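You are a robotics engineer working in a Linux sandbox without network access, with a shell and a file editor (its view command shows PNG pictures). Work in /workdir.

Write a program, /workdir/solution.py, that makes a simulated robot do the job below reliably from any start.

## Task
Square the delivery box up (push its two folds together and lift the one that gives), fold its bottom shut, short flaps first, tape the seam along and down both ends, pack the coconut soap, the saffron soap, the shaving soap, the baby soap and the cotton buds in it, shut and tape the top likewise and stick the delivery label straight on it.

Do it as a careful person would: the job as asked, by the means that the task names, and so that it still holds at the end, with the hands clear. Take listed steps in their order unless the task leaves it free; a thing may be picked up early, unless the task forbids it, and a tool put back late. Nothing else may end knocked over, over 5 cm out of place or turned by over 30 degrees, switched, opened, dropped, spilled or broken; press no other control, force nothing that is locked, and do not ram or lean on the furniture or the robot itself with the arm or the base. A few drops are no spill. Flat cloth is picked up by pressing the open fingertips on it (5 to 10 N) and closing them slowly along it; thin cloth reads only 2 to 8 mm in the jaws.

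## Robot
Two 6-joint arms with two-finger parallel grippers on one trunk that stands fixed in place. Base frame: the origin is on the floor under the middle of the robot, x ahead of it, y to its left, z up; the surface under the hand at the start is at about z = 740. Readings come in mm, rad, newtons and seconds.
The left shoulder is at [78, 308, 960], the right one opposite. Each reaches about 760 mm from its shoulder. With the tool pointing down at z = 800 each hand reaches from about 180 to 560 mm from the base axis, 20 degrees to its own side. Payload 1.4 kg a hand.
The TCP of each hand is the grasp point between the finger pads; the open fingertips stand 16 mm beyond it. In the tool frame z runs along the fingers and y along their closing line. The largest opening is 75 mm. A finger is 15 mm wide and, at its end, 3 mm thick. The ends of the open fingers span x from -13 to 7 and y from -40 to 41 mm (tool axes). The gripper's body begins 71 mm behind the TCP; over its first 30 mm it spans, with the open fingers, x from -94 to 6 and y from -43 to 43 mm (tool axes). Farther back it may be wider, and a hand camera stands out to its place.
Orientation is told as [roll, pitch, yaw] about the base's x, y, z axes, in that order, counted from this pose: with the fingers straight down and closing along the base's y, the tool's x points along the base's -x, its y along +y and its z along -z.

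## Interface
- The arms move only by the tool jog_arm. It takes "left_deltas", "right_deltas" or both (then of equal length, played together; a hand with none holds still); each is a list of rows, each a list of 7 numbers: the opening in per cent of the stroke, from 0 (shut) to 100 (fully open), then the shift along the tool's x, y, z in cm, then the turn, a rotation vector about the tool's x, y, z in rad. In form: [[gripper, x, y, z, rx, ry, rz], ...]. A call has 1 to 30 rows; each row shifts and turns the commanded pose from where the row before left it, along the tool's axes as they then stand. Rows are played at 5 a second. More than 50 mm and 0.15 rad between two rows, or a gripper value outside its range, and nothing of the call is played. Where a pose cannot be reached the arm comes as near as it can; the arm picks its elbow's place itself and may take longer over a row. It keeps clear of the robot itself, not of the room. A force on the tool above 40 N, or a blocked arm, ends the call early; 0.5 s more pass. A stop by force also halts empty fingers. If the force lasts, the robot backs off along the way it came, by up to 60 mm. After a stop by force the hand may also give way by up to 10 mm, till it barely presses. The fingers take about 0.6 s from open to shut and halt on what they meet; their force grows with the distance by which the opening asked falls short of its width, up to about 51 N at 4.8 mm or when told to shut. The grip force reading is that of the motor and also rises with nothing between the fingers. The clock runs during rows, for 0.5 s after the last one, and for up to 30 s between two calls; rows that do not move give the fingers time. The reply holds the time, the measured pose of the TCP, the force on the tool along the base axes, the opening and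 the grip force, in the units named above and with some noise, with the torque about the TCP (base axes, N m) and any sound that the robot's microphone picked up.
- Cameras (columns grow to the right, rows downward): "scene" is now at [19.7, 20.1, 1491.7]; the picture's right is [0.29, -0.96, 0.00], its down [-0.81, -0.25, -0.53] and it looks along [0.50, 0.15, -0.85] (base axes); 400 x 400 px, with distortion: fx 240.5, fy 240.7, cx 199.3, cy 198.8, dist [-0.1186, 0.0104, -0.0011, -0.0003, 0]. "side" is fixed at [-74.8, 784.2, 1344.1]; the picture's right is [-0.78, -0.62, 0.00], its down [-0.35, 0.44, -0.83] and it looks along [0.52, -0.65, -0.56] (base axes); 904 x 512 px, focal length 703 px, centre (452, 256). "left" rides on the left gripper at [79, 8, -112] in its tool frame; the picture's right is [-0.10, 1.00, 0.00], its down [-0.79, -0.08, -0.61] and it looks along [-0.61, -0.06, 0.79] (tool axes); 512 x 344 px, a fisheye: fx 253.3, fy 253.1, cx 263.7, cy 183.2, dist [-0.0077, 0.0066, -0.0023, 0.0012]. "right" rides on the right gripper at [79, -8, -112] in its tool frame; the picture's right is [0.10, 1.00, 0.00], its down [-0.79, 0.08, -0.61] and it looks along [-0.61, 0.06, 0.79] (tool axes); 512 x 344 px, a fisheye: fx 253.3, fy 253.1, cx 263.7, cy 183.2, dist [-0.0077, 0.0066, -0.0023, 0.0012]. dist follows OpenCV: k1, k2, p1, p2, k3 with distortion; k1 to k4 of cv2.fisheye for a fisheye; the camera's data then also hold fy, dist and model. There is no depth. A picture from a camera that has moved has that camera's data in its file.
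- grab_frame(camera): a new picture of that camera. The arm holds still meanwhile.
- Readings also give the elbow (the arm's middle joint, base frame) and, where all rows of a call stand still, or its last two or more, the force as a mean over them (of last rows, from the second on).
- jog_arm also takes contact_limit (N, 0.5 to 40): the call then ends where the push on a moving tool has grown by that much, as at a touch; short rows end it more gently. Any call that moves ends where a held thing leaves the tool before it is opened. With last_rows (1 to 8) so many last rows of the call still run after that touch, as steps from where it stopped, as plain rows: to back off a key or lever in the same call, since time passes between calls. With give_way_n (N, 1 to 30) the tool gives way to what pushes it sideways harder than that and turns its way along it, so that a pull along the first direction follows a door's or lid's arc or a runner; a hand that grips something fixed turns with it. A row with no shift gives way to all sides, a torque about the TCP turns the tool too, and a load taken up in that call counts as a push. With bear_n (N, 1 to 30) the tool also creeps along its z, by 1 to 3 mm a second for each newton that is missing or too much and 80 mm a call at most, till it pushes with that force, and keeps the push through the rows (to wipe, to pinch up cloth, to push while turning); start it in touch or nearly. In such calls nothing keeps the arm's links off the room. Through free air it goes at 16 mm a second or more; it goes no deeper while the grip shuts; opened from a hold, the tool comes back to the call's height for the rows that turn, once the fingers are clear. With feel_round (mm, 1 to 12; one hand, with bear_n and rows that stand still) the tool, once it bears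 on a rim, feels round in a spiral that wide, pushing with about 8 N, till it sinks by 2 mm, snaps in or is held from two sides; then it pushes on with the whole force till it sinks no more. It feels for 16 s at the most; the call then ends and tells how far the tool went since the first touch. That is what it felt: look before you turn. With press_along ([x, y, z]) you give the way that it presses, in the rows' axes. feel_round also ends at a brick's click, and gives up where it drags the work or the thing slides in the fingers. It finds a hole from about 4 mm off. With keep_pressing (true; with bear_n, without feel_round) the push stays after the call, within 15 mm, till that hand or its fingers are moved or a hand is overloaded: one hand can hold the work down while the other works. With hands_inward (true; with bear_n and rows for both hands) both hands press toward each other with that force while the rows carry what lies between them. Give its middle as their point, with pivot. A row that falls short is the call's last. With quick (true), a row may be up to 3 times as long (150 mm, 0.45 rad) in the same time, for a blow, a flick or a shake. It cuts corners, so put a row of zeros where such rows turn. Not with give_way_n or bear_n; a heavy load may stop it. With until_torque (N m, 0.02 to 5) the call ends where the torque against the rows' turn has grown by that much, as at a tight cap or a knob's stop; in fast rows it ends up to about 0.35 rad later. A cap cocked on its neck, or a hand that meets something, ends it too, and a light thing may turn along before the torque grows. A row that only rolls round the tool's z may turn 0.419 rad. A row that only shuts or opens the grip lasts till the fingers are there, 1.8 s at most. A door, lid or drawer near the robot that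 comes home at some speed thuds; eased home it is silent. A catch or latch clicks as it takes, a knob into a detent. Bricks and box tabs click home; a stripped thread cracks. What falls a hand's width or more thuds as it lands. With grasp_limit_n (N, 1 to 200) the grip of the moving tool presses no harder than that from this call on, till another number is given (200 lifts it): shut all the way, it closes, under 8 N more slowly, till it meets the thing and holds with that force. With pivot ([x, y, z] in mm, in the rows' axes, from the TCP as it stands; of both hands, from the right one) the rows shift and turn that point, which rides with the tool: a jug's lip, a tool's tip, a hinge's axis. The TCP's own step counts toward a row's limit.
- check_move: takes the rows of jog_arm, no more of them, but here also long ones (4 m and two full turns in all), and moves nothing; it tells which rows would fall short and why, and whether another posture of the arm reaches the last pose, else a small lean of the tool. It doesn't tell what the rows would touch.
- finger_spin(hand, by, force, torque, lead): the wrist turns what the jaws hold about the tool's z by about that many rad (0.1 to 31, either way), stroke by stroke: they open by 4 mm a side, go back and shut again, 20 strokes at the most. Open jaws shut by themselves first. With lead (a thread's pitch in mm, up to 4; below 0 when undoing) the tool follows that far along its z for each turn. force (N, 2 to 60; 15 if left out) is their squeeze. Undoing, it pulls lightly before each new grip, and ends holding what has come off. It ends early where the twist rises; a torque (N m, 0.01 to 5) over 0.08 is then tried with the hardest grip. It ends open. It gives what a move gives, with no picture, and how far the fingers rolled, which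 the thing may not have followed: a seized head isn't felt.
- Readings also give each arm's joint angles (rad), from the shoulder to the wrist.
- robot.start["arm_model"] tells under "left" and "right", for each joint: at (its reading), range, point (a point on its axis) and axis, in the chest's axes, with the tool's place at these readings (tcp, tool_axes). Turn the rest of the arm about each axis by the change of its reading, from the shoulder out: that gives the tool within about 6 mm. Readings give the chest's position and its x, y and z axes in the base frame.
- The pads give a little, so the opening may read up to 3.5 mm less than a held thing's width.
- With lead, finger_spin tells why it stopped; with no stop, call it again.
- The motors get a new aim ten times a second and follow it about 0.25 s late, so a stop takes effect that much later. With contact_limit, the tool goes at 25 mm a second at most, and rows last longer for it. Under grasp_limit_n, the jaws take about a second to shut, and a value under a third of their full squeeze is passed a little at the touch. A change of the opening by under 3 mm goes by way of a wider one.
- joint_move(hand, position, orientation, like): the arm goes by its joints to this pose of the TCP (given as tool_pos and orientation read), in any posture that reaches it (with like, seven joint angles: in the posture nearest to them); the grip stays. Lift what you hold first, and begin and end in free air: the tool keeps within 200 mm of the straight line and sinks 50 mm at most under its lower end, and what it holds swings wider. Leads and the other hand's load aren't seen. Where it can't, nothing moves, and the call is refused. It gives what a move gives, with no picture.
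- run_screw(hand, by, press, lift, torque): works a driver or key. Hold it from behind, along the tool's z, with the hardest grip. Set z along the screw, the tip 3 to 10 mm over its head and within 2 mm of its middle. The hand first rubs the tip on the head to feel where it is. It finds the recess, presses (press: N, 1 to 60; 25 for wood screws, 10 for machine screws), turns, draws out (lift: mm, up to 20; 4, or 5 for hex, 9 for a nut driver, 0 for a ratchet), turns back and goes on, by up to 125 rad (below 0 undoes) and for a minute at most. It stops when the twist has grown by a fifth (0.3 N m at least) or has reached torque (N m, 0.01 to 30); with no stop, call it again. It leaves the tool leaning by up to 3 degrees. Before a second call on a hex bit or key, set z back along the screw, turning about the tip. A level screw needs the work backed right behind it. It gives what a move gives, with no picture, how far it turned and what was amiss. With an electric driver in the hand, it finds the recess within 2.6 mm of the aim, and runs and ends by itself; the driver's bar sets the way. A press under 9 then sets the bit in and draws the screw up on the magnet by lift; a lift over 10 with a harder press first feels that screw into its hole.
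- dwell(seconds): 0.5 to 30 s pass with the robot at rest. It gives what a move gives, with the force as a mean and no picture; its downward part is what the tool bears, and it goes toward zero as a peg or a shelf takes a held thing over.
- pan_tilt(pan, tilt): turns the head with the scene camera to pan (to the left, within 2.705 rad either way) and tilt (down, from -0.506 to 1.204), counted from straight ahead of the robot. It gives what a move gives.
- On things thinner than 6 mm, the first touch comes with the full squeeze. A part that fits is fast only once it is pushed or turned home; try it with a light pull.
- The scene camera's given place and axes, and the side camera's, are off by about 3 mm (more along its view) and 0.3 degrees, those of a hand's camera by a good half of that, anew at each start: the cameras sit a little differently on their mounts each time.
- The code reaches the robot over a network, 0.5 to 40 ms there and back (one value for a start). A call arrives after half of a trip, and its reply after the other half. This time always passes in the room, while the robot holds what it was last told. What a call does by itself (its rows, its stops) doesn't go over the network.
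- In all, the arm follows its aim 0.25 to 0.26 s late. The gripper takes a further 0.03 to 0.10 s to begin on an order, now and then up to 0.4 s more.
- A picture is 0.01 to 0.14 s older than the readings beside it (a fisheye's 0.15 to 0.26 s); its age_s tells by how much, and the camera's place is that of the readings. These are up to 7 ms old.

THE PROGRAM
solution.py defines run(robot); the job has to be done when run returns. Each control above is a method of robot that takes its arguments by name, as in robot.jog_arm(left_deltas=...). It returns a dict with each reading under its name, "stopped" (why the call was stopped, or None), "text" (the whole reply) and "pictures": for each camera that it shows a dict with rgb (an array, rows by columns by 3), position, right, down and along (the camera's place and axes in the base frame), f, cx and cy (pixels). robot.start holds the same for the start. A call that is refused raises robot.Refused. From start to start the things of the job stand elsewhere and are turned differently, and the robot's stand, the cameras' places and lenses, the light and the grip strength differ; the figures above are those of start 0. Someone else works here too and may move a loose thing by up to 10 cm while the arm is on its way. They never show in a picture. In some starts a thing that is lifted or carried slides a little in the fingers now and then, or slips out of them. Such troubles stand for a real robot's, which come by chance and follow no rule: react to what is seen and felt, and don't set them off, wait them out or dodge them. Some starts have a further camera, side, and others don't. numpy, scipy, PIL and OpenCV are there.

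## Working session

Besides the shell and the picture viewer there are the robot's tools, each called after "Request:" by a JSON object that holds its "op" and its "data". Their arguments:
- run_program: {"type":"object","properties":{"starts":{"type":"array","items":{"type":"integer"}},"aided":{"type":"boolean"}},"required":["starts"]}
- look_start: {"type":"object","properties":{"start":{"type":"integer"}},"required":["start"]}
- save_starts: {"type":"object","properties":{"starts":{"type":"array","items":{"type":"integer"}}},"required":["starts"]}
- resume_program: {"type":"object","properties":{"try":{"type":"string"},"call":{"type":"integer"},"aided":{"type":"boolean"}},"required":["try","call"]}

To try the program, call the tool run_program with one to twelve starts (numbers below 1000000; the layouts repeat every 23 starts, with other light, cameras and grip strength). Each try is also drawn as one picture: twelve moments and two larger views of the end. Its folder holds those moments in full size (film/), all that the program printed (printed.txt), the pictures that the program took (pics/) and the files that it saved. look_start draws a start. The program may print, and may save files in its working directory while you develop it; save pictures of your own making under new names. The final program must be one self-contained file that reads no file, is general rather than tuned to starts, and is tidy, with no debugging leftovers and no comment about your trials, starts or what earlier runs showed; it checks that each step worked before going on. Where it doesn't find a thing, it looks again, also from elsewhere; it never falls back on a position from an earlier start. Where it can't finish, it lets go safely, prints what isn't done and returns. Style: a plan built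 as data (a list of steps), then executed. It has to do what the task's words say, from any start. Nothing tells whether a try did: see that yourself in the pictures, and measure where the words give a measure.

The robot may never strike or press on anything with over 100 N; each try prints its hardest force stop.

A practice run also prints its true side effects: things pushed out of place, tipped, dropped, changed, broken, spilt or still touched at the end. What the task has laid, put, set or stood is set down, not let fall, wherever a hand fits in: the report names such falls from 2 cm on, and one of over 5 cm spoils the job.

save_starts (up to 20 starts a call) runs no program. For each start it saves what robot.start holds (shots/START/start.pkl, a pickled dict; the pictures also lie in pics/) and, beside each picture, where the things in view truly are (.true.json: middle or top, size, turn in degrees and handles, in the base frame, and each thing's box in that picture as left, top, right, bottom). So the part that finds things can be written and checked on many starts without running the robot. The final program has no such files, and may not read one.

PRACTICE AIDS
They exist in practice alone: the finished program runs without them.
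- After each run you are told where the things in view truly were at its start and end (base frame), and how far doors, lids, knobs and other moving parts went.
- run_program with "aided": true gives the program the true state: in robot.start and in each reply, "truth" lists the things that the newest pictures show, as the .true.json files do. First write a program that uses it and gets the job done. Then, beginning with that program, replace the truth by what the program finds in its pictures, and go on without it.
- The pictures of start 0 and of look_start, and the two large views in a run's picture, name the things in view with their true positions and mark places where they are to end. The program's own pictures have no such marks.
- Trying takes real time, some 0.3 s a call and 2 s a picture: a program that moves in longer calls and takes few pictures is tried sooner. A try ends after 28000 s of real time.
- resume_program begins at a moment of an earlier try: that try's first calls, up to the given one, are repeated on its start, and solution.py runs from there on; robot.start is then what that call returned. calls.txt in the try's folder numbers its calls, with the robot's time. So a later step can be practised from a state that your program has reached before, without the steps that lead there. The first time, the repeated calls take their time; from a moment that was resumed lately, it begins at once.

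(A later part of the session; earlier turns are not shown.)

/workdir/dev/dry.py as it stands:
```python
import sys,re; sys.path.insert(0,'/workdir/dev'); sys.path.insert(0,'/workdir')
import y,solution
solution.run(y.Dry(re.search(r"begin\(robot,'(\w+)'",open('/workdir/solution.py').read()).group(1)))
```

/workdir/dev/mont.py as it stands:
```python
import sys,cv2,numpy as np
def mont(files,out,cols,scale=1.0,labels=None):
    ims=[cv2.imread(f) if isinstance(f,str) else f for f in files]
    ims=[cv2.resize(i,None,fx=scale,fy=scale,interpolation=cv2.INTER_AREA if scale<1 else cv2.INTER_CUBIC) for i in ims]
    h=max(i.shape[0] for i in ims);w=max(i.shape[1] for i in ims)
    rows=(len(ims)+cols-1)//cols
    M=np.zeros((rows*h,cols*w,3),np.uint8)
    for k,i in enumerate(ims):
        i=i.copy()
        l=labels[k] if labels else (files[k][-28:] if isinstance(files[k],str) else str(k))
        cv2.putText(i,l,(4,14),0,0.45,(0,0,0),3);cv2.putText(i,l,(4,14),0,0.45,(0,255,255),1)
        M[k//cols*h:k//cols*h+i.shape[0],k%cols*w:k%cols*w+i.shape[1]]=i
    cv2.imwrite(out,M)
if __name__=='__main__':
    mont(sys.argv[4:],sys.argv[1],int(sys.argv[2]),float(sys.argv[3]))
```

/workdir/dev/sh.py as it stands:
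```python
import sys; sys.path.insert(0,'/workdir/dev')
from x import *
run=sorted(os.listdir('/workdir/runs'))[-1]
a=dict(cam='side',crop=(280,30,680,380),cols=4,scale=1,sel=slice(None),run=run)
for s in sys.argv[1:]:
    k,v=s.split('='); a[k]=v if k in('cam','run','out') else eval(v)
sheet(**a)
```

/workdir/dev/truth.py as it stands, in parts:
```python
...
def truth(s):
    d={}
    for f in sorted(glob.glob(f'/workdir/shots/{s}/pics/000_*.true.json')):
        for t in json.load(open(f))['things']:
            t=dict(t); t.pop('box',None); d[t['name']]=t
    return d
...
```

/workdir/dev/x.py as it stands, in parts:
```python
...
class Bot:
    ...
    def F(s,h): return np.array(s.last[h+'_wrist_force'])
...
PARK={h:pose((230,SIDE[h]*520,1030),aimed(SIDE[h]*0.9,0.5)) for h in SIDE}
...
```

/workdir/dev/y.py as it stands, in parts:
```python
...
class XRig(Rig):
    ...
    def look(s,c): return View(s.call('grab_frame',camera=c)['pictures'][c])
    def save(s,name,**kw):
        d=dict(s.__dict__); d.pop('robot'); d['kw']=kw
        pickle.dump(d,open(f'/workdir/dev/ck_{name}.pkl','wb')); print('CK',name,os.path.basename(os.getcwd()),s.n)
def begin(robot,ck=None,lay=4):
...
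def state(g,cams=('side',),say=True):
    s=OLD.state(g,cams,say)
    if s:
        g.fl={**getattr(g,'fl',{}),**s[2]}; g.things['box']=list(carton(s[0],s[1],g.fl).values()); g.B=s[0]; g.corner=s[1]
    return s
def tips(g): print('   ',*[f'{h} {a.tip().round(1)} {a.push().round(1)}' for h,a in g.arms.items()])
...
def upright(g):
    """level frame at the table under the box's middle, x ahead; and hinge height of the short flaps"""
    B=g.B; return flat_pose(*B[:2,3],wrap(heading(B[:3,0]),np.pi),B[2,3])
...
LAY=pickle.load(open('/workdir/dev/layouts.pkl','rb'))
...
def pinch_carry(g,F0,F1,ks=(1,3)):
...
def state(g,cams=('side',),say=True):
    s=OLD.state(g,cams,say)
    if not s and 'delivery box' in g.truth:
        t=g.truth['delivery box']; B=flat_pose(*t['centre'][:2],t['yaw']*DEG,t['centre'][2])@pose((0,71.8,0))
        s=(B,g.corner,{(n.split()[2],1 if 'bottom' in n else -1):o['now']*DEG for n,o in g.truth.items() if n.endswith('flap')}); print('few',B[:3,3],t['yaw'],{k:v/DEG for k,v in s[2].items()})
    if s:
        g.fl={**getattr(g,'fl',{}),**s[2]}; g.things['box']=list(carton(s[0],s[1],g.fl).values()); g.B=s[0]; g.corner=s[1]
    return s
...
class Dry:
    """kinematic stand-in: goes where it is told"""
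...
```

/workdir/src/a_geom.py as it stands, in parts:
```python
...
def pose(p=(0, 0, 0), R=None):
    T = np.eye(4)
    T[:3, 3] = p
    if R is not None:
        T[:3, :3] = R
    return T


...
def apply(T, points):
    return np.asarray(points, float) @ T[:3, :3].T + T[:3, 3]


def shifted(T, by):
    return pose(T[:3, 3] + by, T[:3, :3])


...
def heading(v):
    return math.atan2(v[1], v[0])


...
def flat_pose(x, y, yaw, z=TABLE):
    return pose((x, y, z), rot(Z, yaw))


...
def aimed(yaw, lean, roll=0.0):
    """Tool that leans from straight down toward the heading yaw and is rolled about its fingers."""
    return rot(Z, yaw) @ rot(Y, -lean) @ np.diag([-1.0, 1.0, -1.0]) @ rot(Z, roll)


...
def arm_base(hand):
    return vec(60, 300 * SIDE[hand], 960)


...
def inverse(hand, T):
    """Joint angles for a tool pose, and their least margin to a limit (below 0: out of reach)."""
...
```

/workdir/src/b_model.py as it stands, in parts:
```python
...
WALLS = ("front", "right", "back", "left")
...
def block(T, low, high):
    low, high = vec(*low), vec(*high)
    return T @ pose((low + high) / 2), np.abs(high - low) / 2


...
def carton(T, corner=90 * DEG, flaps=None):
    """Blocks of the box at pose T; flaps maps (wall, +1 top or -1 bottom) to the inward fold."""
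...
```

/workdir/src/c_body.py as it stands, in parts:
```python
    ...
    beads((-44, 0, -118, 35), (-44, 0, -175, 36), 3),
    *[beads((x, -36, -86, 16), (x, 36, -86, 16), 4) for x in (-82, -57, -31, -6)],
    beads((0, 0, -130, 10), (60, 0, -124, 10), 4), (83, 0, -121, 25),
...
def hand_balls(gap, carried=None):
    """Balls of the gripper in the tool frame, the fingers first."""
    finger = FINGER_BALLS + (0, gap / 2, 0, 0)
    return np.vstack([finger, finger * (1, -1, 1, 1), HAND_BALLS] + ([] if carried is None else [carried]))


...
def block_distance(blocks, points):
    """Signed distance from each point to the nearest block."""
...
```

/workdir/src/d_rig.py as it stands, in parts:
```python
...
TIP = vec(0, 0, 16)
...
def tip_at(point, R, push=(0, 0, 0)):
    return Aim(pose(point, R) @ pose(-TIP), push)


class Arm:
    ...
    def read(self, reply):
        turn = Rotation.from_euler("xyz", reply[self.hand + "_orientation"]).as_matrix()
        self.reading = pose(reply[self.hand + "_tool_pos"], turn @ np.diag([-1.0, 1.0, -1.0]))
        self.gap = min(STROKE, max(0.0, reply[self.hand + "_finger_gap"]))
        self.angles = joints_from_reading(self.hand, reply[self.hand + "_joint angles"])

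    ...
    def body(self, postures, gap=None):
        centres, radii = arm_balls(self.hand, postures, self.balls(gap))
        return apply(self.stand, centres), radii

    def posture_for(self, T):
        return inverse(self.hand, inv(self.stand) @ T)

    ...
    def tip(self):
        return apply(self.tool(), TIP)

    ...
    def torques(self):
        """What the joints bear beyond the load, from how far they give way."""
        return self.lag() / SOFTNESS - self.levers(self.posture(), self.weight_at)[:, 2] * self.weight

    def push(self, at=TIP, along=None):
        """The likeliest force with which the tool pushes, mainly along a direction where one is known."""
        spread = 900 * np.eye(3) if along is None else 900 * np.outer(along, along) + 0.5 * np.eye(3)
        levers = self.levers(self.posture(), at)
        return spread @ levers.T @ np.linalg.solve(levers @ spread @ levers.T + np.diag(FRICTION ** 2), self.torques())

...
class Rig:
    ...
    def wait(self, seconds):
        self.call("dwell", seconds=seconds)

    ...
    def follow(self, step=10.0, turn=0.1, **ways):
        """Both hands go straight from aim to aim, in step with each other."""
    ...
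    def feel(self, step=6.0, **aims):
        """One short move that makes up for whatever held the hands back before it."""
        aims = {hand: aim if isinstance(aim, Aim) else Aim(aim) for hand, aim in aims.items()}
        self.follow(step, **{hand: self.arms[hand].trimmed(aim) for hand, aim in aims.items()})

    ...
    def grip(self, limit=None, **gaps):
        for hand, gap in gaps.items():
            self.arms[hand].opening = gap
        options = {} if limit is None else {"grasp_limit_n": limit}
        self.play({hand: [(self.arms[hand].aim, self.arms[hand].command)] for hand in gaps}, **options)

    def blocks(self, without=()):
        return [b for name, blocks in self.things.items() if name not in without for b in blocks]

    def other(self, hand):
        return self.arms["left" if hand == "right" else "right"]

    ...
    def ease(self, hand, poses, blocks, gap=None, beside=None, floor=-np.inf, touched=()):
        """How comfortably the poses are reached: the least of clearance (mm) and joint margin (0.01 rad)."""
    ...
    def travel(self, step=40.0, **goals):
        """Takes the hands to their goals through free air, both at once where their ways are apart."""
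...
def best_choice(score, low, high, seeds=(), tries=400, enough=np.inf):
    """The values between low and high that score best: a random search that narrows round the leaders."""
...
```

```bash
cd /workdir && cat >> dev/y.py <<'E'
def flaps(g,cams=('side','scene')):
    s=OLD.state(g,cams)
    if not s: print({n[13:]:(o.get('now'),o['centre']) for n,o in g.truth.items() if n.startswith('delivery box') and 'centre' in o})
    return s
def plan_trap(g,F,top=70,tries=500,say=True):
    fixed=g.blocks(['box']); res=[]
    for h in SIDE:
      o=g.other(h).hand
      for k in (0,1):
        H=F@pose(R=rot(Z,np.pi/2+k*np.pi))@pose((-71.8,0,50.6)); e=np.sign(H[:3,1]@(arm_base(h)-F[:3,3]))
        opp=[block(H,(141,-100,-100),(146,100,71)),block(H,(0,-103,-100),(143,103,-2))]
        A=lambda p,th:H@pose(R=rot(Y,th*DEG))@pose((0,e*88,58),rot(X,-e*p[0]*DEG)@aimed(0,0,np.sign(p[1])*90*DEG))
        B=lambda p,z=0,f=0:tip_at(apply(H,(143.6-p[3],0,z+7*np.sin(p[2]*DEG)-2)),H[:3,:3]@aimed(np.pi,p[2]*DEG),-Z*f)
        def score(p,fl):
            s=g.ease(o,[B(p),B(p,25)],fixed,75,floor=fl)
            if s<=fl: return s
            s=min(s,15+g.ease(o,[B(p)],opp[:1],75))
            bes=g.arms[o].body(g.arms[o].posture_for(B(p).pose)[0],75)
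            return min(s,g.ease(h,[A(p,t) for t in (0,top/2,top)],fixed,30,bes,fl,opp))
        s,v=best_choice(score,(30,-1,10,35),(90,1,35,62),tries=tries)
        if say: print('trap',h,k,round(s),v.round(1))
        res.append((s,h,o,[A(v,t) for t in range(0,top+1,5)],[B(v,30),B(v,-4,8)],H))
    return max(res,key=lambda r:r[0])
E
cat > /tmp/t.py <<'E'
import sys; sys.path.insert(0,'/workdir/dev')
from y import *
g=begin(Dry('jam'),'jam')
for p in ((400,60,-90),(440,100,-90),(420,80,-60),(420,80,-120),(480,150,0),(450,100,-30)):
    print(p); plan_trap(g,flat_pose(p[0],p[1],p[2]*DEG,792),tries=150)
E
time python3 /tmp/t.py
```

```text
(400, 60, -90)
trap left 0 -30 [63.9 -0.6 10.  55.7]
trap left 1 30 [59.2  0.6 19.3 51.3]
trap right 0 -49 [60.5  0.9 10.  62. ]
trap right 1 9 [56.4  0.9 22.5 46.5]
(440, 100, -90)
trap left 0 -58 [71.2 -0.6 10.  62. ]
trap left 1 22 [64.4 -0.5 31.3 59.5]
trap right 0 -62 [54.7  0.6 10.  62. ]
trap right 1 18 [59.8  0.8 14.9 35. ]
(420, 80, -60)
trap left 0 -81 [45.   0.9 10.  62. ]
trap left 1 -6 [45.2 -0.2 32.  43.2]
trap right 0 -100 [54.8  0.5 26.2 59.9]
trap right 1 -73 [30.  -0.5 30.2 52.4]
(420, 80, -120)
trap left 0 -101 [34.3 -0.6 29.9 51.8]
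trap left 1 -28 [30.  -0.5 30.2 52.4]
trap right 0 -108 [56.7 -0.4 10.  62. ]
trap right 1 -1 [42.9  0.9 12.8 52.2]
(480, 150, 0)
trap left 0 -119 [52.  1. 10. 62.]
trap left 1 -11 [52.8 -0.3 35.  37.1]
trap right 0 10 [73.6  0.3 27.2 45.1]
trap right 1 -23 [47.5  1.  10.  58.8]
(450, 100, -30)
trap left 0 -82 [45.   0.9 10.  62. ]
trap left 1 1 [49.  -0.1 33.4 52.7]
trap right 0 -100 [69.5 -0.7 31.8 46.7]
trap right 1 -107 [30.   0.5 25.4 35. ]
real	0m12.400s
user	0m11.004s
sys	0m0.217s
```

```bash
cd /workdir && cat > solution.py <<'E'
import sys; sys.path.insert(0,'/workdir/dev')
from y import *
def run(robot):
    g=begin(robot,'jam'); F=flat_pose(409,79,0,792)
    F1=flat_pose(400,60,-90*DEG,792); pinch_carry(g,F,F1); flaps(g); g.save('jamy')
    s,h,o,A,B,H=plan_trap(g,F1,tries=150)
    g.arms[o].opening=75; g.arms[h].opening=30
    g.travel(**{o:B[0],h:A[0]@pose((0,0,-40))})
    g.follow(6,**{o:B[1],h:A[0]}); g.grip(**{h:0}); flaps(g); print(g.arms[h].gap); tips(g)
    for i in range(2,15,2):
        g.feel(**{h:A[i]})
        if i%4==2: print(i*5,g.arms[h].gap,g.arms[h].torques()); flaps(g); tips(g)
    g.wait(12); g.follow(**{h:A[-2:7:-1]}); g.grip(**{h:20}); g.follow(**{h:A[8]@pose((0,0,-45)),o:B[0]}); flaps(g)
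    g.travel(**PARK); flaps(g)
E
python3 dev/dry.py 2>&1 | tail -3
```

```text
    left [425.  134.3 859.6] [-0.  0.  0.] right [364.8  45.4 810.3] [ 0. -0.  0.]
{}
{}
```

Request:
{"op": "resume_program", "data": {"try": "049_start4", "call": 294, "aided": true}}

```text
start 4: the program ran to its end; ended at 583 s after 39 calls; force stops 0; side effects: none; picture: runs/051_start4/film.png
truly, at the start (base frame, mm): delivery box middle [410.0, 200.0, 742.0], turned -90.0 degrees; coconut soap middle [316.0, 441.0, 766.0], turned 145.0 degrees; delivery box inside top [365.0, 200.0, 813.0], turned -90.0 degrees; saffron soap middle [543.0, 493.0, 766.0], turned 148.0 degrees; shaving soap middle [514.0, 339.0, 760.0], turned 90.0 degrees; baby soap middle [582.0, 207.0, 764.0], turned 98.0 degrees; cotton buds middle [578.0, 395.0, 762.0], turned -89.0 degrees; delivery label middle [313.0, -135.0, 815.0], turned -90.0 degrees; delivery box back bottom flap middle [324.0, 60.0, 751.0], turned to 0.0 degrees (shut 90.0, open 0.0); label feeder middle [351.0, -135.0, 777.0], turned -90.0 degrees; delivery box back wall middle [410.0, 60.0, 751.0], turned to 178.0 degrees (shut 90.0, open 0.0); delivery box front bottom flap middle [324.0, 200.0, 742.0], turned to 0.0 degrees (shut 90.0, open 0.0); delivery box left bottom flap middle [328.0, 230.0, 748.0], turned to 0.0 degrees (shut 90.0, open 0.0); delivery box back top flap middle [496.0, 60.0, 751.0], turned to 0.0 degrees (shut 90.0, open 0.0); delivery box left wall middle [410.0, 230.0, 748.0], turned to 2.0 degrees (shut 90.0, open 0.0); display hook middle [352.0, 542.0, 751.0], turned -87.0 degrees
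truly, at the end (base frame, mm): delivery box middle [325.0, 60.0, 792.0], turned 89.0 degrees; coconut soap middle [316.0, 441.0, 766.0], turned 145.0 degrees; saffron soap middle [543.0, 493.0, 766.0], turned 148.0 degrees; shaving soap middle [514.0, 339.0, 760.0], turned 90.0 degrees; baby soap middle [582.0, 207.0, 764.0], turned 98.0 degrees; cotton buds middle [578.0, 395.0, 762.0], turned -89.0 degrees; delivery label middle [313.0, -135.0, 815.0], turned -90.0 degrees; display hook middle [352.0, 542.0, 751.0], turned -87.0 degrees; pink face cloth middle [381.0, -421.0, 760.0], its own corners [[315.0, -353.0, 748.0], [306.0, -480.0, 744.0], [458.0, -497.0, 745.0], [459.0, -319.0, 743.0]], 33% lying open; display hook middle [352.0, 603.0, 751.0], turned -92.0 degrees; display hook middle [352.0, 659.0, 751.0], turned -88.0 degrees; red price ticket middle [465.0, 535.0, 755.0], turned -87.0 degrees; thumb nut middle [465.0, 605.0, 747.0], turned -90.0 degrees; purple bath sock middle [430.0, -674.0, 745.0], its own corners (two of the hem, then the upper outer ends) [[311.0, -576.0, 748.0], [400.0, -739.0, 746.0], [582.0, -737.0, 747.0], [579.0, -675.0, 750.0]], the middle of its top edge [414.0, -656.0, 745.0], 100% lying open; thumb nut middle [465.0, 660.0, 747.0], turned -90.0 degrees; square upright middle [555.0, 575.0, 828.0], turned -90.0 degrees
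truly, parts that move: delivery box back bottom flap turns from 90 (shut) to 0 (open) degrees: 0 at the start, 0 to 89.9 on the way, 89.7 at the end; delivery box back wall turns from 90 (shut) to 0 (open) degrees: 178 at the start, 91.3 to 178 on the way, 91.3 at the end; delivery box front bottom flap turns from 90 (shut) to 0 (open) degrees: 0 at the start, 0 to 90.1 on the way, 89.9 at the end; delivery box left bottom flap turns from 90 (shut) to 0 (open) degrees: 0 at the start, 0 to 89.7 on the way, 89.7 at the end; delivery box back top flap turns from 90 (shut) to 0 (open) degrees: 0 at the start, 0 to 68.2 on the way, 38.2 at the end; delivery box left wall turns from 90 (shut) to 0 (open) degrees: 2 at the start, 2 to 88.7 on the way, 88.7 at the end; delivery box front top flap turns from 90 (shut) to 0 (open) degrees: 1.4 at the start, -1.6 to 1.4 on the way, -0.2 at the end; delivery box right top flap turns from 90 (shut) to 0 (open) degrees: 1.2 at the start, 1.2 to 123.2 on the way, 86.9 at the end
pinch 71 left 1 [ 12.17 -31.61]
{'': (None, [326.0, 60.0, 792.0])}
CK jamy 051_start4 304
trap left 0 -30 [63.9 -0.6 10.  55.7]
trap left 1 30 [59.2  0.6 19.3 51.3]
trap right 0 -49 [60.5  0.9 10.  62. ]
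trap right 1 9 [56.4  0.9 22.5 46.5]
309 box [398.  62. 793.] x [0.02 1.   0.  ] z [-0.  0. -1.] c 88.7 bb=90 lb=90 rb=90 bt=0 ft=-0 lt=109 rt=101
2.6
    left [471.5 137.7 889.5] [ 1.2 -1.7 -0.3] right [371.4  52.2 824.1] [-1.  -0.6 -3.5]
10 2.6 [-1.09 -1.03  0.57 -0.24 -0.1  -0.18]
312 box [397.  60. 793.] x [ 0.01  1.   -0.  ] z [ 0. -0. -1.] c 88.7 bb=90 lb=90 bt=9 ft=-0 lt=109 rt=101
    left [462.4 136.9 889.2] [ 2.1 -3.2 -0.2] right [369.7  50.2 824. ] [-0.8 -0.3 -3.7]
30 2.6 [-1.47 -0.63 -0.52 -0.35 -0.16  0.12]
316 box [396.  58. 793.] x [ 0.  1. -0.] z [ 0.01 -0.   -1.  ] c 88.7 bb=90 lb=90 bt=28 ft=-0 lt=109 rt=101
    left [445.5 134.9 884.7] [ 2.3 -4.5  0.6] right [368.6  47.8 823.9] [-0.7  0.1 -3.9]
50 2.6 [-1.02 -0.15 -0.54 -0.47 -0.08  0.08]
320 box [396.  56. 795.] x [ 0.01  1.   -0.  ] z [ 0.03 -0.   -1.  ] c 88.7 bb=90 lb=90 bt=48 ft=-0 lt=110 rt=101
    left [431.9 132.4 876.7] [ 2.6 -3.9  1.7] right [368.2  44.3 823.1] [-0.5  0.2 -3.8]
70 2.6 [-0.43 -0.83  0.23 -0.21  0.17  0.1 ]
324 box [396.  55. 795.] x [ 0.02  1.   -0.  ] z [ 0.04 -0.   -1.  ] c 88.7 bb=90 lb=90 bt=68 ft=-0 lt=110 rt=101
    left [423.8 132.3 862.1] [ 1.7 -1.5  0.7] right [367.1  44.8 822.9] [-0.4  0.3 -3.9]
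330 box [397.  60. 793.] x [ 0.02  1.   -0.  ] z [ 0.01 -0.   -1.  ] c 88.7 bb=90 lb=90 bt=38 ft=-0 lt=84 rt=87
{'': (None, [325.0, 60.0, 792.0])}
```

```bash
cd /workdir && python3 dev/sh.py cols=4 scale=0.9
```

```text
(no output)
```

View /workdir/view/a.jpg

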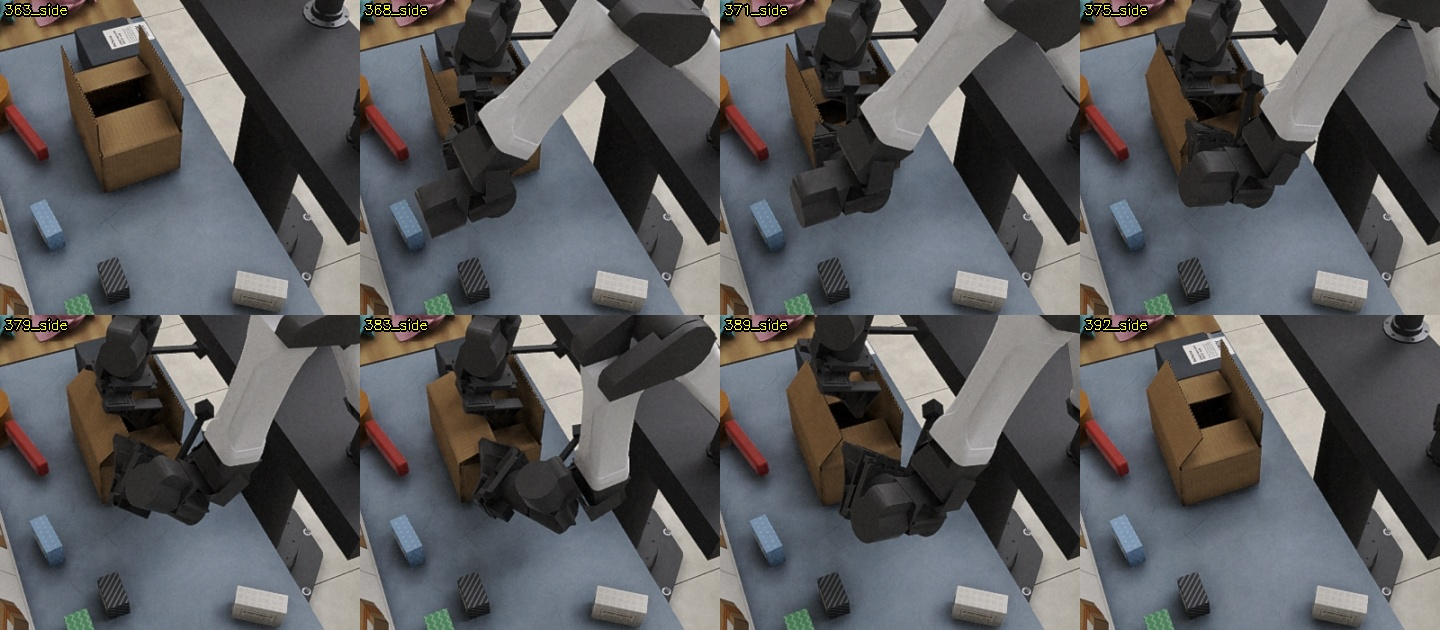

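```bash
cd /workdir && sed -i 's/\*\[beads((x, -36, -86, 16), (x, 36, -86, 16), 4) for x in (-82, -57, -31, -6)\]/*[beads((x, -31, -86, 16), (x, 31, -86, 16), 4) for x in (-81, -56, -32, -7)]/' src/c_body.py && cat > dev/slots.py <<'E'
import sys; sys.path.insert(0,'/workdir/dev')
from y import *
from scipy.optimize import minimize
S=[(76,30,52),(76,30,52),(56,34,40),(70,28,48),(80,36,44)]
C=carton(pose((0,0,44)),flaps={(w,-1):np.pi/2 for w in WALLS}); walls=[b for k,b in C.items() if not(isinstance(k,tuple) and k[1]<0)]
def place(s,p):
    x,y,yaw,lean,off,tilt=p; L,W,H=s
    G=flat_pose(x,y,yaw*DEG,W/2*abs(np.sin(lean*DEG)))@pose(R=rot(X,lean*DEG))@pose((0,0,H/2))
    T=G@pose((off,0,H/2-17),aimed(np.pi,-tilt*DEG))@pose(-TIP)
    return G,T
def rim(s): return np.array([(a,b,c) for a in np.linspace(-1,1,7) for b in (-1,0,1) for c in (-1,1)])*s/2
def clear(v,full=False):
    P=v.reshape(5,6); done=[]; o=[]
    for s,p in zip(S,P):
        G,T=place(s,p); hb=hand_balls(s[1]+8); c=apply(T,hb[:,:3]); R=flat_pose(p[0],p[1],p[2]*DEG,s[2]/2)
        r=[(block_distance(walls,c)-hb[:,3]).min(),(vec(100,70)-abs(apply(G,rim(s))[:,:2])).min()+2]
        if done: r+=[(block_distance(done,c)-hb[:,3]).min()+3,min(block_distance(done,apply(G,rim(s))).min(),min(block_distance([(G,vec(*s)/2)],apply(D,rim(2*h))).min() for D,h in done))]
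        o+=r; done.append((R,vec(*s)/2))
    o=np.array(o)
    return o if full else -np.log(np.exp(-o/0.7).sum())*0.7
ML,MT=float(sys.argv[1]),float(sys.argv[2])
seeds={'2+2+c':[(55,40,10,10,0,10),(55,-40,-10,-10,0,10),(-60,40,170,-10,0,18),(-55,-40,190,10,0,14),(0,0,0,0,25,15)],
'2+3':[(55,25,5,5,0,10),(55,-25,-5,-5,0,10),(-64,44,165,-10,0,18),(-58,-44,195,10,0,14),(-35,0,180,0,10,15)],
'2+3b':[(55,25,5,5,0,10),(55,-25,-5,-5,0,10),(-64,0,180,0,0,18),(-58,-44,195,10,0,14),(-50,44,165,-10,10,15)],
'3+2':[(55,44,15,10,0,10),(55,-44,-15,-10,0,10),(62,0,0,0,0,18),(-55,-25,185,5,0,14),(-50,25,175,-5,0,15)]}
B=[b for s in S for b in ((-90,90),(-60,60),(-90,270),(-ML,ML),(-s[0]/2+16,s[0]/2-16),(0,MT+(52-s[2])*.6))]
for n,s in seeds.items():
    r=minimize(lambda v:-clear(v),np.ravel(s).astype(float),bounds=B,method='L-BFGS-B',options=dict(maxiter=60,eps=0.05))
    print(n,clear(r.x,True).round(1)); print(r.x.reshape(5,6).round().astype(int).tolist())
E
(python3 dev/slots.py 15 14 > /tmp/a.txt & python3 dev/slots.py 5 14 > /tmp/b.txt; wait); cat /tmp/a.txt /tmp/b.txt
```

```text
2+2+c [ 1.6  4.3  1.6  3.4 30.3 41.   1.4 12.7  6.1 42.3 -1.   8.2 23.  33.6  2.  50.6  1.7  0.3]
[[57, 44, 8, 10, 0, 10], [58, -47, -7, -11, 0, 10], [-56, 38, 170, -7, -5, 21], [-56, -41, 190, 6, 1, 16], [-2, -3, 0, -2, 21, 12]]
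2+3 [ 5.5  4.2  5.5  4.2  4.9  7.8  1.8  2.4 20.5 56.4  3.1  2.9 25.7 41.1  5.9 30.2  3.   4.1]
[[58, 25, 6, 6, 3, 8], [58, -25, -6, -6, 3, 8], [-66, 46, 165, -13, 7, 13], [-59, -48, 192, 14, 3, 11], [-32, 0, 180, 1, 5, 17]]
2+3b [ 5.8  4.1  5.8  4.1  5.1  7.8  3.6 10.4  4.5 55.3  1.4  2.1  1.6  4.4  1.4  4.6  0.9  3.4]
[[58, 25, 6, 6, 3, 8], [58, -25, -6, -6, 3, 8], [-63, -4, 179, 7, -12, 21], [-58, -53, 186, 15, 5, 10], [-49, 45, 173, -14, 13, 5]]
3+2 [ 5.5  8.1  5.5  7.9 39.  52.8  7.4 19.   5.3 11.8  7.9 23.9 15.7 25.4  6.6 14.8  6.8 16.5]
[[56, 48, 0, 15, 5, 4], [56, -48, 0, -15, 5, 3], [54, 3, -4, 5, -8, 21], [-43, -29, 181, 6, -12, 16], [-46, 27, 176, -6, -4, 19]]
2+2+c [-3.4  6.4 -3.8  6.4 27.9 34.4 -2.8 11.1  5.7 43.8 -2.6  9.4 25.4 33.   3.4 53.4 -3.8 -0.7]
[[55, 40, 9, 5, 0, 10], [55, -41, -10, -5, 0, 10], [-59, 39, 170, -5, -1, 21], [-55, -40, 190, 5, 0, 14], [0, -1, 0, -1, 24, 15]]
2+3 [ 0.1  7.3  0.1  7.3  5.1  9.  -0.5  4.6  5.5 43.7 -1.   5.6 21.8 36.7  1.4 26.9 -2.   1.4]
[[55, 25, 5, 5, 0, 10], [55, -25, -5, -5, 0, 10], [-57, 44, 164, -5, -12, 21], [-58, -43, 196, 5, -1, 16], [-35, 0, 180, 1, 9, 17]]
2+3b [ 1.6  6.1  1.6  6.1  5.2  8.7  0.8  9.4  5.5 54.5 -0.3 -0.3 -0.5  1.1  0.1  0.3 -0.6  2.1]
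[[56, 25, 5, 5, 1, 9], [56, -25, -5, -5, 1, 9], [-64, -3, 179, 5, -9, 21], [-53, -47, 201, 5, -4, 16], [-40, 40, 158, -5, 4, 19]]
3+2 [ 2.2  7.1 -0.8 -0.6 24.5 34.5 -0.8 16.2 -1.8  6.1 -0.7 10.7 15.6 16.6  1.2 19.1  4.   0.9]
[[39, 41, 14, 5, -16, 14], [35, -47, -18, -5, -16, 14], [57, -7, -1, -4, -5, 20], [-55, -25, 185, 5, 0, 16], [-42, 25, 177, -4, -8, 14]]
```

```bash
cd /workdir && cat > /tmp/t.py <<'E'
import sys; sys.path.insert(0,'/workdir/dev')
from y import *
H={'coconut soap':52,'saffron soap':52,'shaving soap':40,'baby soap':48,'cotton buds':44}
for k in range(23):
    l=LAY[k]; o=[]
    for n,h in H.items():
        if n not in l['goods']: o.append('   ?   '); continue
        x,y,yaw=l['goods'][n][:3]
        m=max(inverse('left',flat_pose(x+8,y,yaw*DEG+f,740+h-17+z)@pose(R=aimed(np.pi,-(14+(52-h)*.6)*DEG))@pose(-TIP))[1] for f in (0,np.pi) for z in (0,))
        o.append(f"({x:3.0f},{y:4.0f}) {'ok' if m>0.05 else 'XX'}")
    print(k,np.round(l['box']).astype(int),*o,'| gun',np.round(l['gun']).astype(int),'fd',np.round(l['feeder'][:2]).astype(int))
E
python3 /tmp/t.py
```

```text
0 [359 105 -89] (277, 392) ok (357, 453) ok (365, 361) ok (513, 462) ok (598, 399) XX | gun [ 616 -100  -70] fd [ 398 -125]
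1 [ 427   80 -103] (384, 319) ok (418, 403) ok (573, 329) ok (315, 277) ok (610, 434) XX | gun [ 662 -122  -66] fd [ 460 -203]
2 [360 -20 -90] (253, 331) ok (289, 202) ok (432, 225) XX (539,  99) XX (503, 281) ok | gun [ 540 -186  -74] fd [ 301 -285]
3 [478  87 -72] (397, 326) ok (521, 324) XX (620, 418) XX (467, 402) XX (623, 218) ok | gun [ 644 -130  -72] fd [ 427 -172]
4 [410 130 -90] (316, 441) ok (543, 493) XX (514, 339) ok (582, 207) ok (578, 395) XX | gun [608 -82 -76] fd [ 351 -135]
5 [303  94 -93] (260, 342) ok (519, 413) XX (389, 353) ok (497, 189) ok (505, 324) XX | gun [498 -22 -90] fd [ 257 -144]
6 [470  20 -86] (461, 246) ok (621, 308) XX (473, 329) ok (661, 202) XX (734, 313) XX | gun [ 804 -198  -62] fd [ 576 -214]
7 [ 358  -39 -106] (497, 286) XX (403, 223) ok (488, 185) XX (566, 103) XX (390, 327) ok | gun [ 628 -226  -70] fd [ 342 -307]
8 [460 -70 -90] (634, 256) XX (412, 195) ok (657, 160) XX (559, 177) ok (502, 272) XX | gun [ 666 -276  -72] fd [ 401 -335]
9 [327  -5 -78] (274, 240) ok (363, 229) ok (527,  27) XX (465, 234) ok (535, 114) ok | gun [ 574 -278  -60] fd [ 347 -322]
10 [401  17 -91] (417, 260) ok (532, 393) ok (291, 264) ok (511, 242) XX (576, 264) XX | gun [ 624 -144  -68] fd [ 346 -264]
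11 [410 -20 -90] (311, 319) ok (409, 184) ok (577, 275) XX (569,  87) XX (303, 217) ok | gun [ 606 -222  -74] fd [ 351 -285]
12 [410  80 -90] (274, 317) ok (327, 389) ok (458, 298) ok (546, 274) XX (491, 387) XX | gun [ 614 -140  -72] fd [ 351 -185]
13 [476  59 -84] (473, 356) ok (639, 263) XX (709, 292) XX (624, 160) XX (710, 372) XX | gun [ 750 -170  -66] fd [ 537 -254]
14 [426  39 -92] (414, 269) ok (472, 354) XX (482, 278) ok (572, 323) ok (629,  98) XX | gun [ 654 -180  -72] fd [ 416 -221]
15 [510 130 -90] (381, 387) ok (682, 191) XX (601, 343) XX (486, 488) XX (653, 465) XX | gun [702 -82 -72] fd [ 451 -135]
16 [545  25 -63] (437, 301) ok (511, 260) ok (506, 381) XX (615, 310) XX (688, 216) XX | gun [ 762 -190  -76] fd [ 508 -244]
17 [410  80 -90] (256, 247) ok (413, 339) ok (573, 131) XX (557, 419) XX (565, 296) ok | gun [ 610 -128  -68] fd [ 351 -185]
18 [500 109 -80] (405, 412) ok (305, 161) ok (481, 344) ok (358, 320) ok (569, 410) XX | gun [ 658 -126  -72] fd [ 438 -203]
19 [533 104 -73] (429, 468) ok (455, 369) ok (608, 447) XX (507, 457) XX (686, 249) XX | gun [730 -94 -72] fd [ 463 -180]
20 [438  -9 -90] (514, 236) ok (394, 216) ok (698, 341) XX (621,  70) XX (652, 242) XX | gun [ 680 -224  -72] fd [ 493 -291]
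21 [ 395   95 -112] (290, 397) ok (409, 412) ok (479, 397) ok (584,  90) XX (571, 302) XX | gun [ 600 -130  -70] fd [ 373 -191]
22 [505  27 -90] (384, 378) ok (499, 268) ok (411, 297) ok (669, 244) XX (674,  98) XX | gun [ 716 -174  -72] fd [ 421 -208]
```

```bash
cd /workdir && cat >> dev/y.py <<'E'
def plan_label(g,L,D,tries=300,say=True):
    """L, D: label's middle on the feeder and on the box (x away from the overhang)"""
    fixed=g.blocks(['box','stuff']); st=g.things['stuff']; res=[]
    for h in SIDE:
      for roll in (90,-90):
        G=lambda p:pose((-38,-np.clip(p[0]/60,-1,1)*17,0),aimed(p[0]*DEG,p[1]*DEG,roll*DEG))@pose((0,0,-9))
        def score(p,fl):
            s=g.ease(h,[L@G(p)],fixed+g.things['box'],24,None,fl,st)
            if s<=fl: return s
            return min(s,g.ease(h,[shifted(D@G(p),Z*6)],fixed+st,10,None,fl,g.things['box']))
        s,v=best_choice(score,(-90,50),(90,75),tries=tries)
        if say: print('label',h,roll,round(s),v.round())
        res.append((s,h,G(v)))
    return max(res,key=lambda r:r[0])
E
cat > solution.py <<'E'
import sys; sys.path.insert(0,'/workdir/dev')
from y import *
def run(robot):
    g=begin(robot,'back'); F=upright(g); print(F[:3,3],heading(F[:3,0])/DEG)
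    L=flat_pose(313,-135,0,815); D=F@pose((0,-36,52.4))
    s,h,G=plan_label(g,L,D,100); o=g.other(h).hand; a=g.arms[h]
    def see(*c):
        g.truth={}
        for k in ('side',)+c: g.look(k)
        print(g.n,a.gap,a.tip().round(1),a.push().round(1),{k:v for k,v in g.truth.get('delivery label',{}).items() if k not in('name','box','size')})
    a.opening=24; g.travel(**{h:L@G@pose((0,0,-35))}); g.look(h); g.follow(6,**{h:L@G}); g.feel(**{h:L@G}); see(h); g.grip(**{h:0}); see()
    g.follow(3,**{h:shifted(L@G,vec(-3,0,10))}); see()
    g.follow(4,**{h:shifted(L@G,vec(-5,0,30))}); see()
    g.follow(6,**{h:shifted(L@G,vec(-10,0,70))}); see(h)
    g.follow(10,**{h:shifted(L@G,vec(-10,0,150))}); see('scene'); g.save('label',h=h,G=G,D=D)
E
python3 dev/dry.py 2>&1 | tail -13
```

```text
[405.93 128.23 861.  ] -12.000000000000004
label left 90 -29 [22. 50.]
label left -90 -22 [-90.  50.]
label right 90 -22 [90. 50.]
label right -90 -35 [-1. 50.]
247 24.0 [ 275.  -146.6  810.5] [ 0.  0. -0.] {}
249 0.0 [ 275.  -146.6  810.5] [ 0.  0. -0.] {}
251 0.0 [ 272.  -146.6  820.5] [ 0.  0. -0.] {}
253 0.0 [ 270.  -146.6  840.5] [ 0.  0. -0.] {}
256 0.0 [ 265.  -146.6  880.5] [ 0.  0. -0.] {}
259 0.0 [ 265.  -146.6  960.5] [ 0.  0. -0.] {}
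```

```bash
cd /workdir && cat > /tmp/t.py <<'E'
import sys; sys.path.insert(0,'/workdir/dev')
from y import *
g=begin(Dry('back'),'back'); fixed=g.blocks(['box','stuff'])
for k in (5,2,4,7,9,0,8,1,20,6):
    l=LAY[k]; Fd=flat_pose(*l['feeder'][:2],(l['feeder'][2]+90)*DEG,777.5); st=[(Fd,vec(59,60,37.5))]; L=Fd@pose((-38,0,37.5)); o=[]
    for h in SIDE:
      for roll in (90,-90):
        best=[]
        for lean in (45,60):
            r=[(round(g.ease(h,[L@pose((-38,-np.clip(y/60,-1,1)*17,0),aimed(y*DEG,lean*DEG,roll*DEG))@pose((0,0,-9))],fixed,20,None,-50,st)),y) for y in range(-110,111,10)]
            best.append(max(r))
        o.append(f'{h[0]}{roll} {best}')
    print(k,np.round(l['feeder']),*o)
E
python3 /tmp/t.py; python3 dev/sh.py run=048 cam=right crop=None cols=3 scale=1
```

```text
5 [ 257. -144.  -89.] l90 [(-44, 20), (-50, 20)] l-90 [(-15, -100), (-42, -80)] r90 [(-15, 110), (-42, 110)] r-90 [(-15, -100), (-42, -80)]
2 [ 301. -285.  -90.] l90 [(-32, -110), (-34, -110)] l-90 [(-15, -70), (-29, -110)] r90 [(-15, 110), (-29, 110)] r-90 [(-15, -70), (-29, -110)]
4 [ 351. -135.  -90.] l90 [(-12, -90), (-2, -100)] l-90 [(15, -110), (21, -110)] r90 [(15, 110), (21, 110)] r-90 [(-3, -100), (-25, -90)]
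7 [ 342. -307.  -72.] l90 [(-20, -110), (-20, -110)] l-90 [(-15, -50), (-29, -110)] r90 [(22, 100), (4, 80)] r-90 [(21, 110), (12, 90)]
9 [ 347. -322. -114.] l90 [(2, -70), (7, -80)] l-90 [(12, -80), (16, -80)] r90 [(20, -110), (11, -80)] r-90 [(29, -90), (12, -80)]
0 [ 398. -125.  -88.] l90 [(18, -80), (12, -90)] l-90 [(41, -110), (38, -100)] r90 [(46, 100), (38, 100)] r-90 [(8, -80), (-13, -70)]
8 [ 401. -335.  -90.] l90 [(24, -80), (26, -90)] l-90 [(11, -80), (27, -90)] r90 [(28, 90), (14, 90)] r-90 [(45, -100), (27, -90)]
1 [ 460. -203.  -84.] l90 [(58, -60), (33, -80)] l-90 [(57, -80), (56, -80)] r90 [(62, 80), (51, 80)] r-90 [(56, -20), (43, -70)]
20 [ 493. -291.  -77.] l90 [(19, -90), (44, -80)] l-90 [(18, -60), (45, -70)] r90 [(62, 60), (60, 20)] r-90 [(62, -50), (61, -50)]
6 [ 576. -214.  -96.] l90 [(42, -50), (49, -40)] l-90 [(38, -40), (50, -40)] r90 [(62, 70), (61, 60)] r-90 [(62, 10), (61, 10)]
```

View /workdir/view/a.jpg

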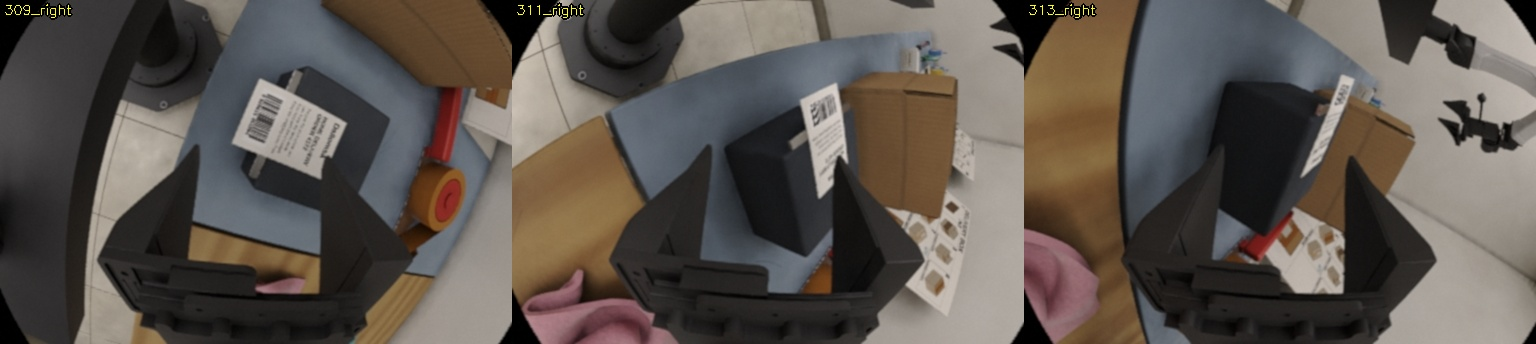

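```bash
cd /workdir && python3 - <<'E'
s=open('solution.py').read()
s=s.replace("s,h,G=plan_label(g,L,D,100);","h='right'; G=pose((-37,-17,0),aimed(108*DEG,60*DEG,90*DEG))@pose((0,0,-11));")
open('solution.py','w').write(s)
E
python3 dev/dry.py 2>&1 | tail -3
```

```text
253 0.0 [ 269.7 -147.9  842.5] [ 0.  0. -0.] {}
256 0.0 [ 264.7 -147.9  882.5] [ 0.  0. -0.] {}
259 0.0 [ 264.7 -147.9  962.5] [ 0.  0. -0.] {}
```

Request:
{"op": "resume_program", "data": {"try": "048_start4", "call": 241, "aided": true}}

```text
start 4: the program ran to its end; ended at 410 s after 18 calls; force stops 0; side effects: none; picture: runs/052_start4/film.png
truly, at the start (base frame, mm): delivery box middle [410.0, 200.0, 742.0], turned -90.0 degrees; coconut soap middle [316.0, 441.0, 766.0], turned 145.0 degrees; delivery box inside top [365.0, 200.0, 813.0], turned -90.0 degrees; saffron soap middle [543.0, 493.0, 766.0], turned 148.0 degrees; shaving soap middle [514.0, 339.0, 760.0], turned 90.0 degrees; baby soap middle [582.0, 207.0, 764.0], turned 98.0 degrees; cotton buds middle [578.0, 395.0, 762.0], turned -89.0 degrees; delivery label middle [313.0, -135.0, 815.0], turned -90.0 degrees; delivery box back bottom flap middle [324.0, 60.0, 751.0], turned to 0.0 degrees (shut 90.0, open 0.0); label feeder middle [351.0, -135.0, 777.0], turned -90.0 degrees; delivery box back wall middle [410.0, 60.0, 751.0], turned to 178.0 degrees (shut 90.0, open 0.0); delivery box front bottom flap middle [324.0, 200.0, 742.0], turned to 0.0 degrees (shut 90.0, open 0.0); delivery box left bottom flap middle [328.0, 230.0, 748.0], turned to 0.0 degrees (shut 90.0, open 0.0); delivery box back top flap middle [496.0, 60.0, 751.0], turned to 0.0 degrees (shut 90.0, open 0.0);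 delivery box left wall middle [410.0, 230.0, 748.0], turned to 2.0 degrees (shut 90.0, open 0.0); display hook middle [352.0, 542.0, 751.0], turned -87.0 degrees
truly, at the end (base frame, mm): delivery box middle [391.0, 58.0, 861.0], turned -12.0 degrees; coconut soap middle [316.0, 441.0, 766.0], turned 145.0 degrees; delivery box inside top [406.0, 128.0, 906.0], turned -12.0 degrees; saffron soap middle [543.0, 493.0, 766.0], turned 148.0 degrees; shaving soap middle [514.0, 339.0, 760.0], turned 90.0 degrees; baby soap middle [582.0, 207.0, 764.0], turned 98.0 degrees; cotton buds middle [578.0, 395.0, 762.0], turned -89.0 degrees; delivery label middle [309.0, -125.0, 815.0], turned -95.0 degrees; label feeder middle [346.0, -128.0, 777.0], turned -95.0 degrees; delivery box front bottom flap middle [398.0, 93.0, 912.0], turned to 90.1 degrees (shut 90.0, open 0.0); display hook middle [352.0, 542.0, 751.0], turned -87.0 degrees; delivery box front top flap middle [391.0, 59.0, 775.0], turned to 1.2 degrees (shut 90.0, open 0.0); delivery box left bottom flap middle [343.0, 141.0, 908.0], turned to 89.8 degrees (shut 90.0, open 0.0); display hook middle [352.0, 603.0, 751.0], turned -92.0 degrees; delivery box left wall middle [308.0, 150.0, 861.0], turned to 88.7 degrees (shut 90.0, open 0.0); display hook middle [352.0, 659.0, 751.0], turned -88.0 degrees
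truly, parts that move: delivery box back bottom flap turns from 90 (shut) to 0 (open) degrees: 0 at the start, 0 to 90.1 on the way, 90.1 at the end; delivery box back wall turns from 90 (shut) to 0 (open) degrees: 178 at the start, 178 to 178 on the way, 178 at the end; delivery box front bottom flap turns from 90 (shut) to 0 (open) degrees: 0 at the start, 0 to 90.1 on the way, 90.1 at the end; delivery box left bottom flap turns from 90 (shut) to 0 (open) degrees: 0 at the start, 0 to 89.8 on the way, 89.8 at the end; delivery box back top flap turns from 90 (shut) to 0 (open) degrees: 0 at the start, 0 to 0.2 on the way, 0.2 at the end; delivery box left wall turns from 90 (shut) to 0 (open) degrees: 2 at the start, 2 to 88.7 on the way, 88.7 at the end; delivery box right top flap turns from 90 (shut) to 0 (open) degrees: 1.1 at the start, 1.1 to 1.1 on the way, 1.1 at the end; delivery box right wall turns from 90 (shut) to 0 (open) degrees: 88.7 at the start, 88.7 to 88.7 on the way, 88.7 at the end
[405.93 128.23 861.  ] -12.000000000000004
247 23.3 [ 280.  -157.3  826.2] [ -6.2  22.8 -18. ] {'centre': [312.0, -133.0, 815.0], 'yaw': -91.0, 'tilt': 0, 'foot_top_z': [814.0, 816.0]}
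249 0.0 [ 276.1 -153.8  815.8] [ -4.6  16.4 -12.3] {'centre': [309.0, -125.0, 815.0], 'yaw': -95.0, 'tilt': 0, 'foot_top_z': [814.0, 816.0]}
251 0.0 [ 270.8 -152.4  818. ] [0.  1.1 0.3] {'centre': [309.0, -125.0, 815.0], 'yaw': -95.0, 'tilt': 0, 'foot_top_z': [814.0, 816.0]}
253 0.0 [ 267.8 -150.5  839.4] [0.2 0.2 0.6] {'centre': [309.0, -125.0, 815.0], 'yaw': -95.0, 'tilt': 0, 'foot_top_z': [814.0, 816.0]}
256 0.0 [ 261.5 -150.5  878.1] [ 0.7 -0.6  1.3] {'centre': [309.0, -125.0, 815.0], 'yaw': -95.0, 'tilt': 0, 'foot_top_z': [814.0, 816.0]}
259 0.0 [ 260.2 -148.8  959.1] [ 1.  -1.9  1.9] {'centre': [309.0, -125.0, 815.0], 'yaw': -95.0, 'tilt': 0, 'foot_top_z': [814.0, 816.0]}
CK label 052_start4 259
```

```bash
cd /workdir && python3 dev/sh.py cols=6 scale=1.2 'crop=(460,0,660,200)' 'sel=slice(-6,None)' out=view/b.jpg; python3 dev/sh.py cam=right crop=None cols=3 scale=0.94 'sel=slice(-3,None)' out=view/c.jpg; python3 dev/mont.py view/a.jpg 1 1 view/b.jpg view/c.jpg
```

```text
(no output)
```

View /workdir/view/a.jpg

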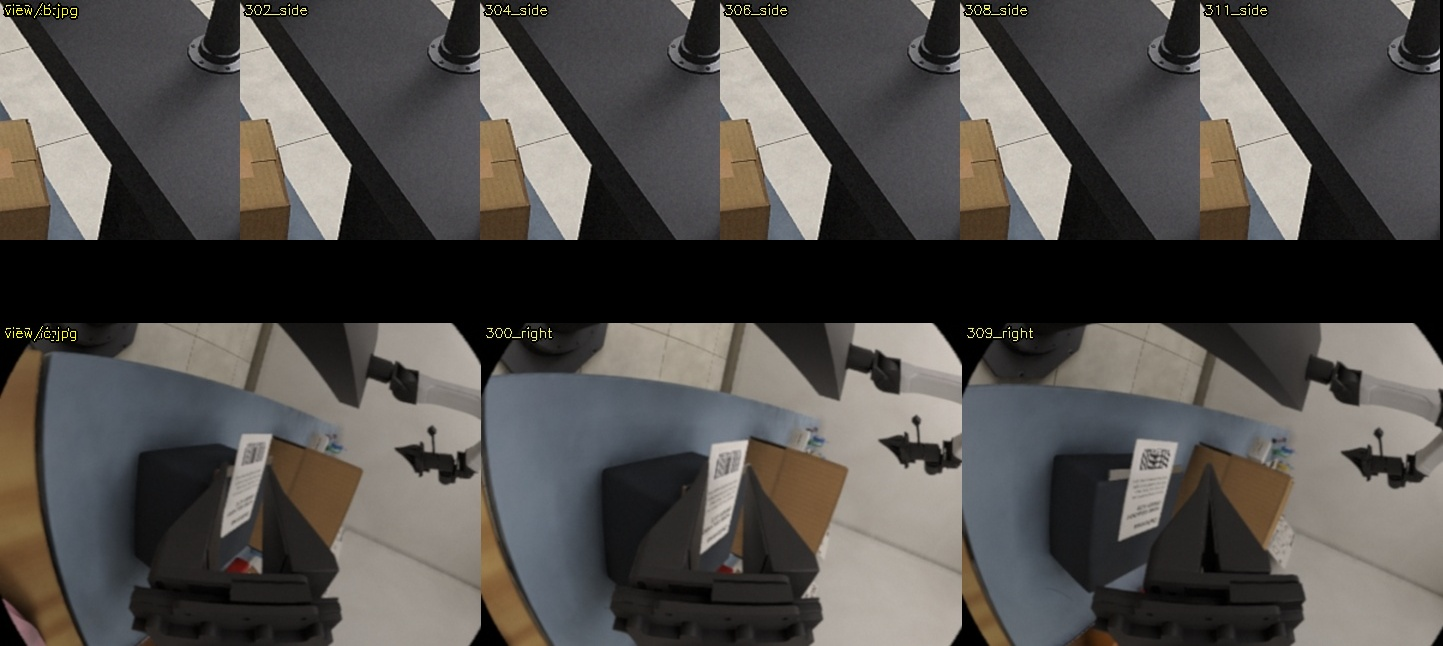

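```bash
cd /workdir && cat > /tmp/t.py <<'E'
import sys; sys.path.insert(0,'/workdir/dev')
from y import *
ims=[]
for f,c in (('048_start4/pics/309_right',(210,50,410,240)),('048_start4/pics/311_right',(190,70,390,260)),('048_start4/pics/313_right',(170,60,370,250)),('052_start4/pics/309_right',(60,90,260,280))):
    im=cv2.imread(f'runs/{f}.png')[c[1]:c[3],c[0]:c[2]]; im=(255*(im/255.)**0.5).astype(np.uint8); ims.append(cv2.resize(im,None,fx=3,fy=3,interpolation=cv2.INTER_CUBIC))
mont(ims,'view/a.jpg',2)
E
python3 /tmp/t.py
```

```text
(no output)
```

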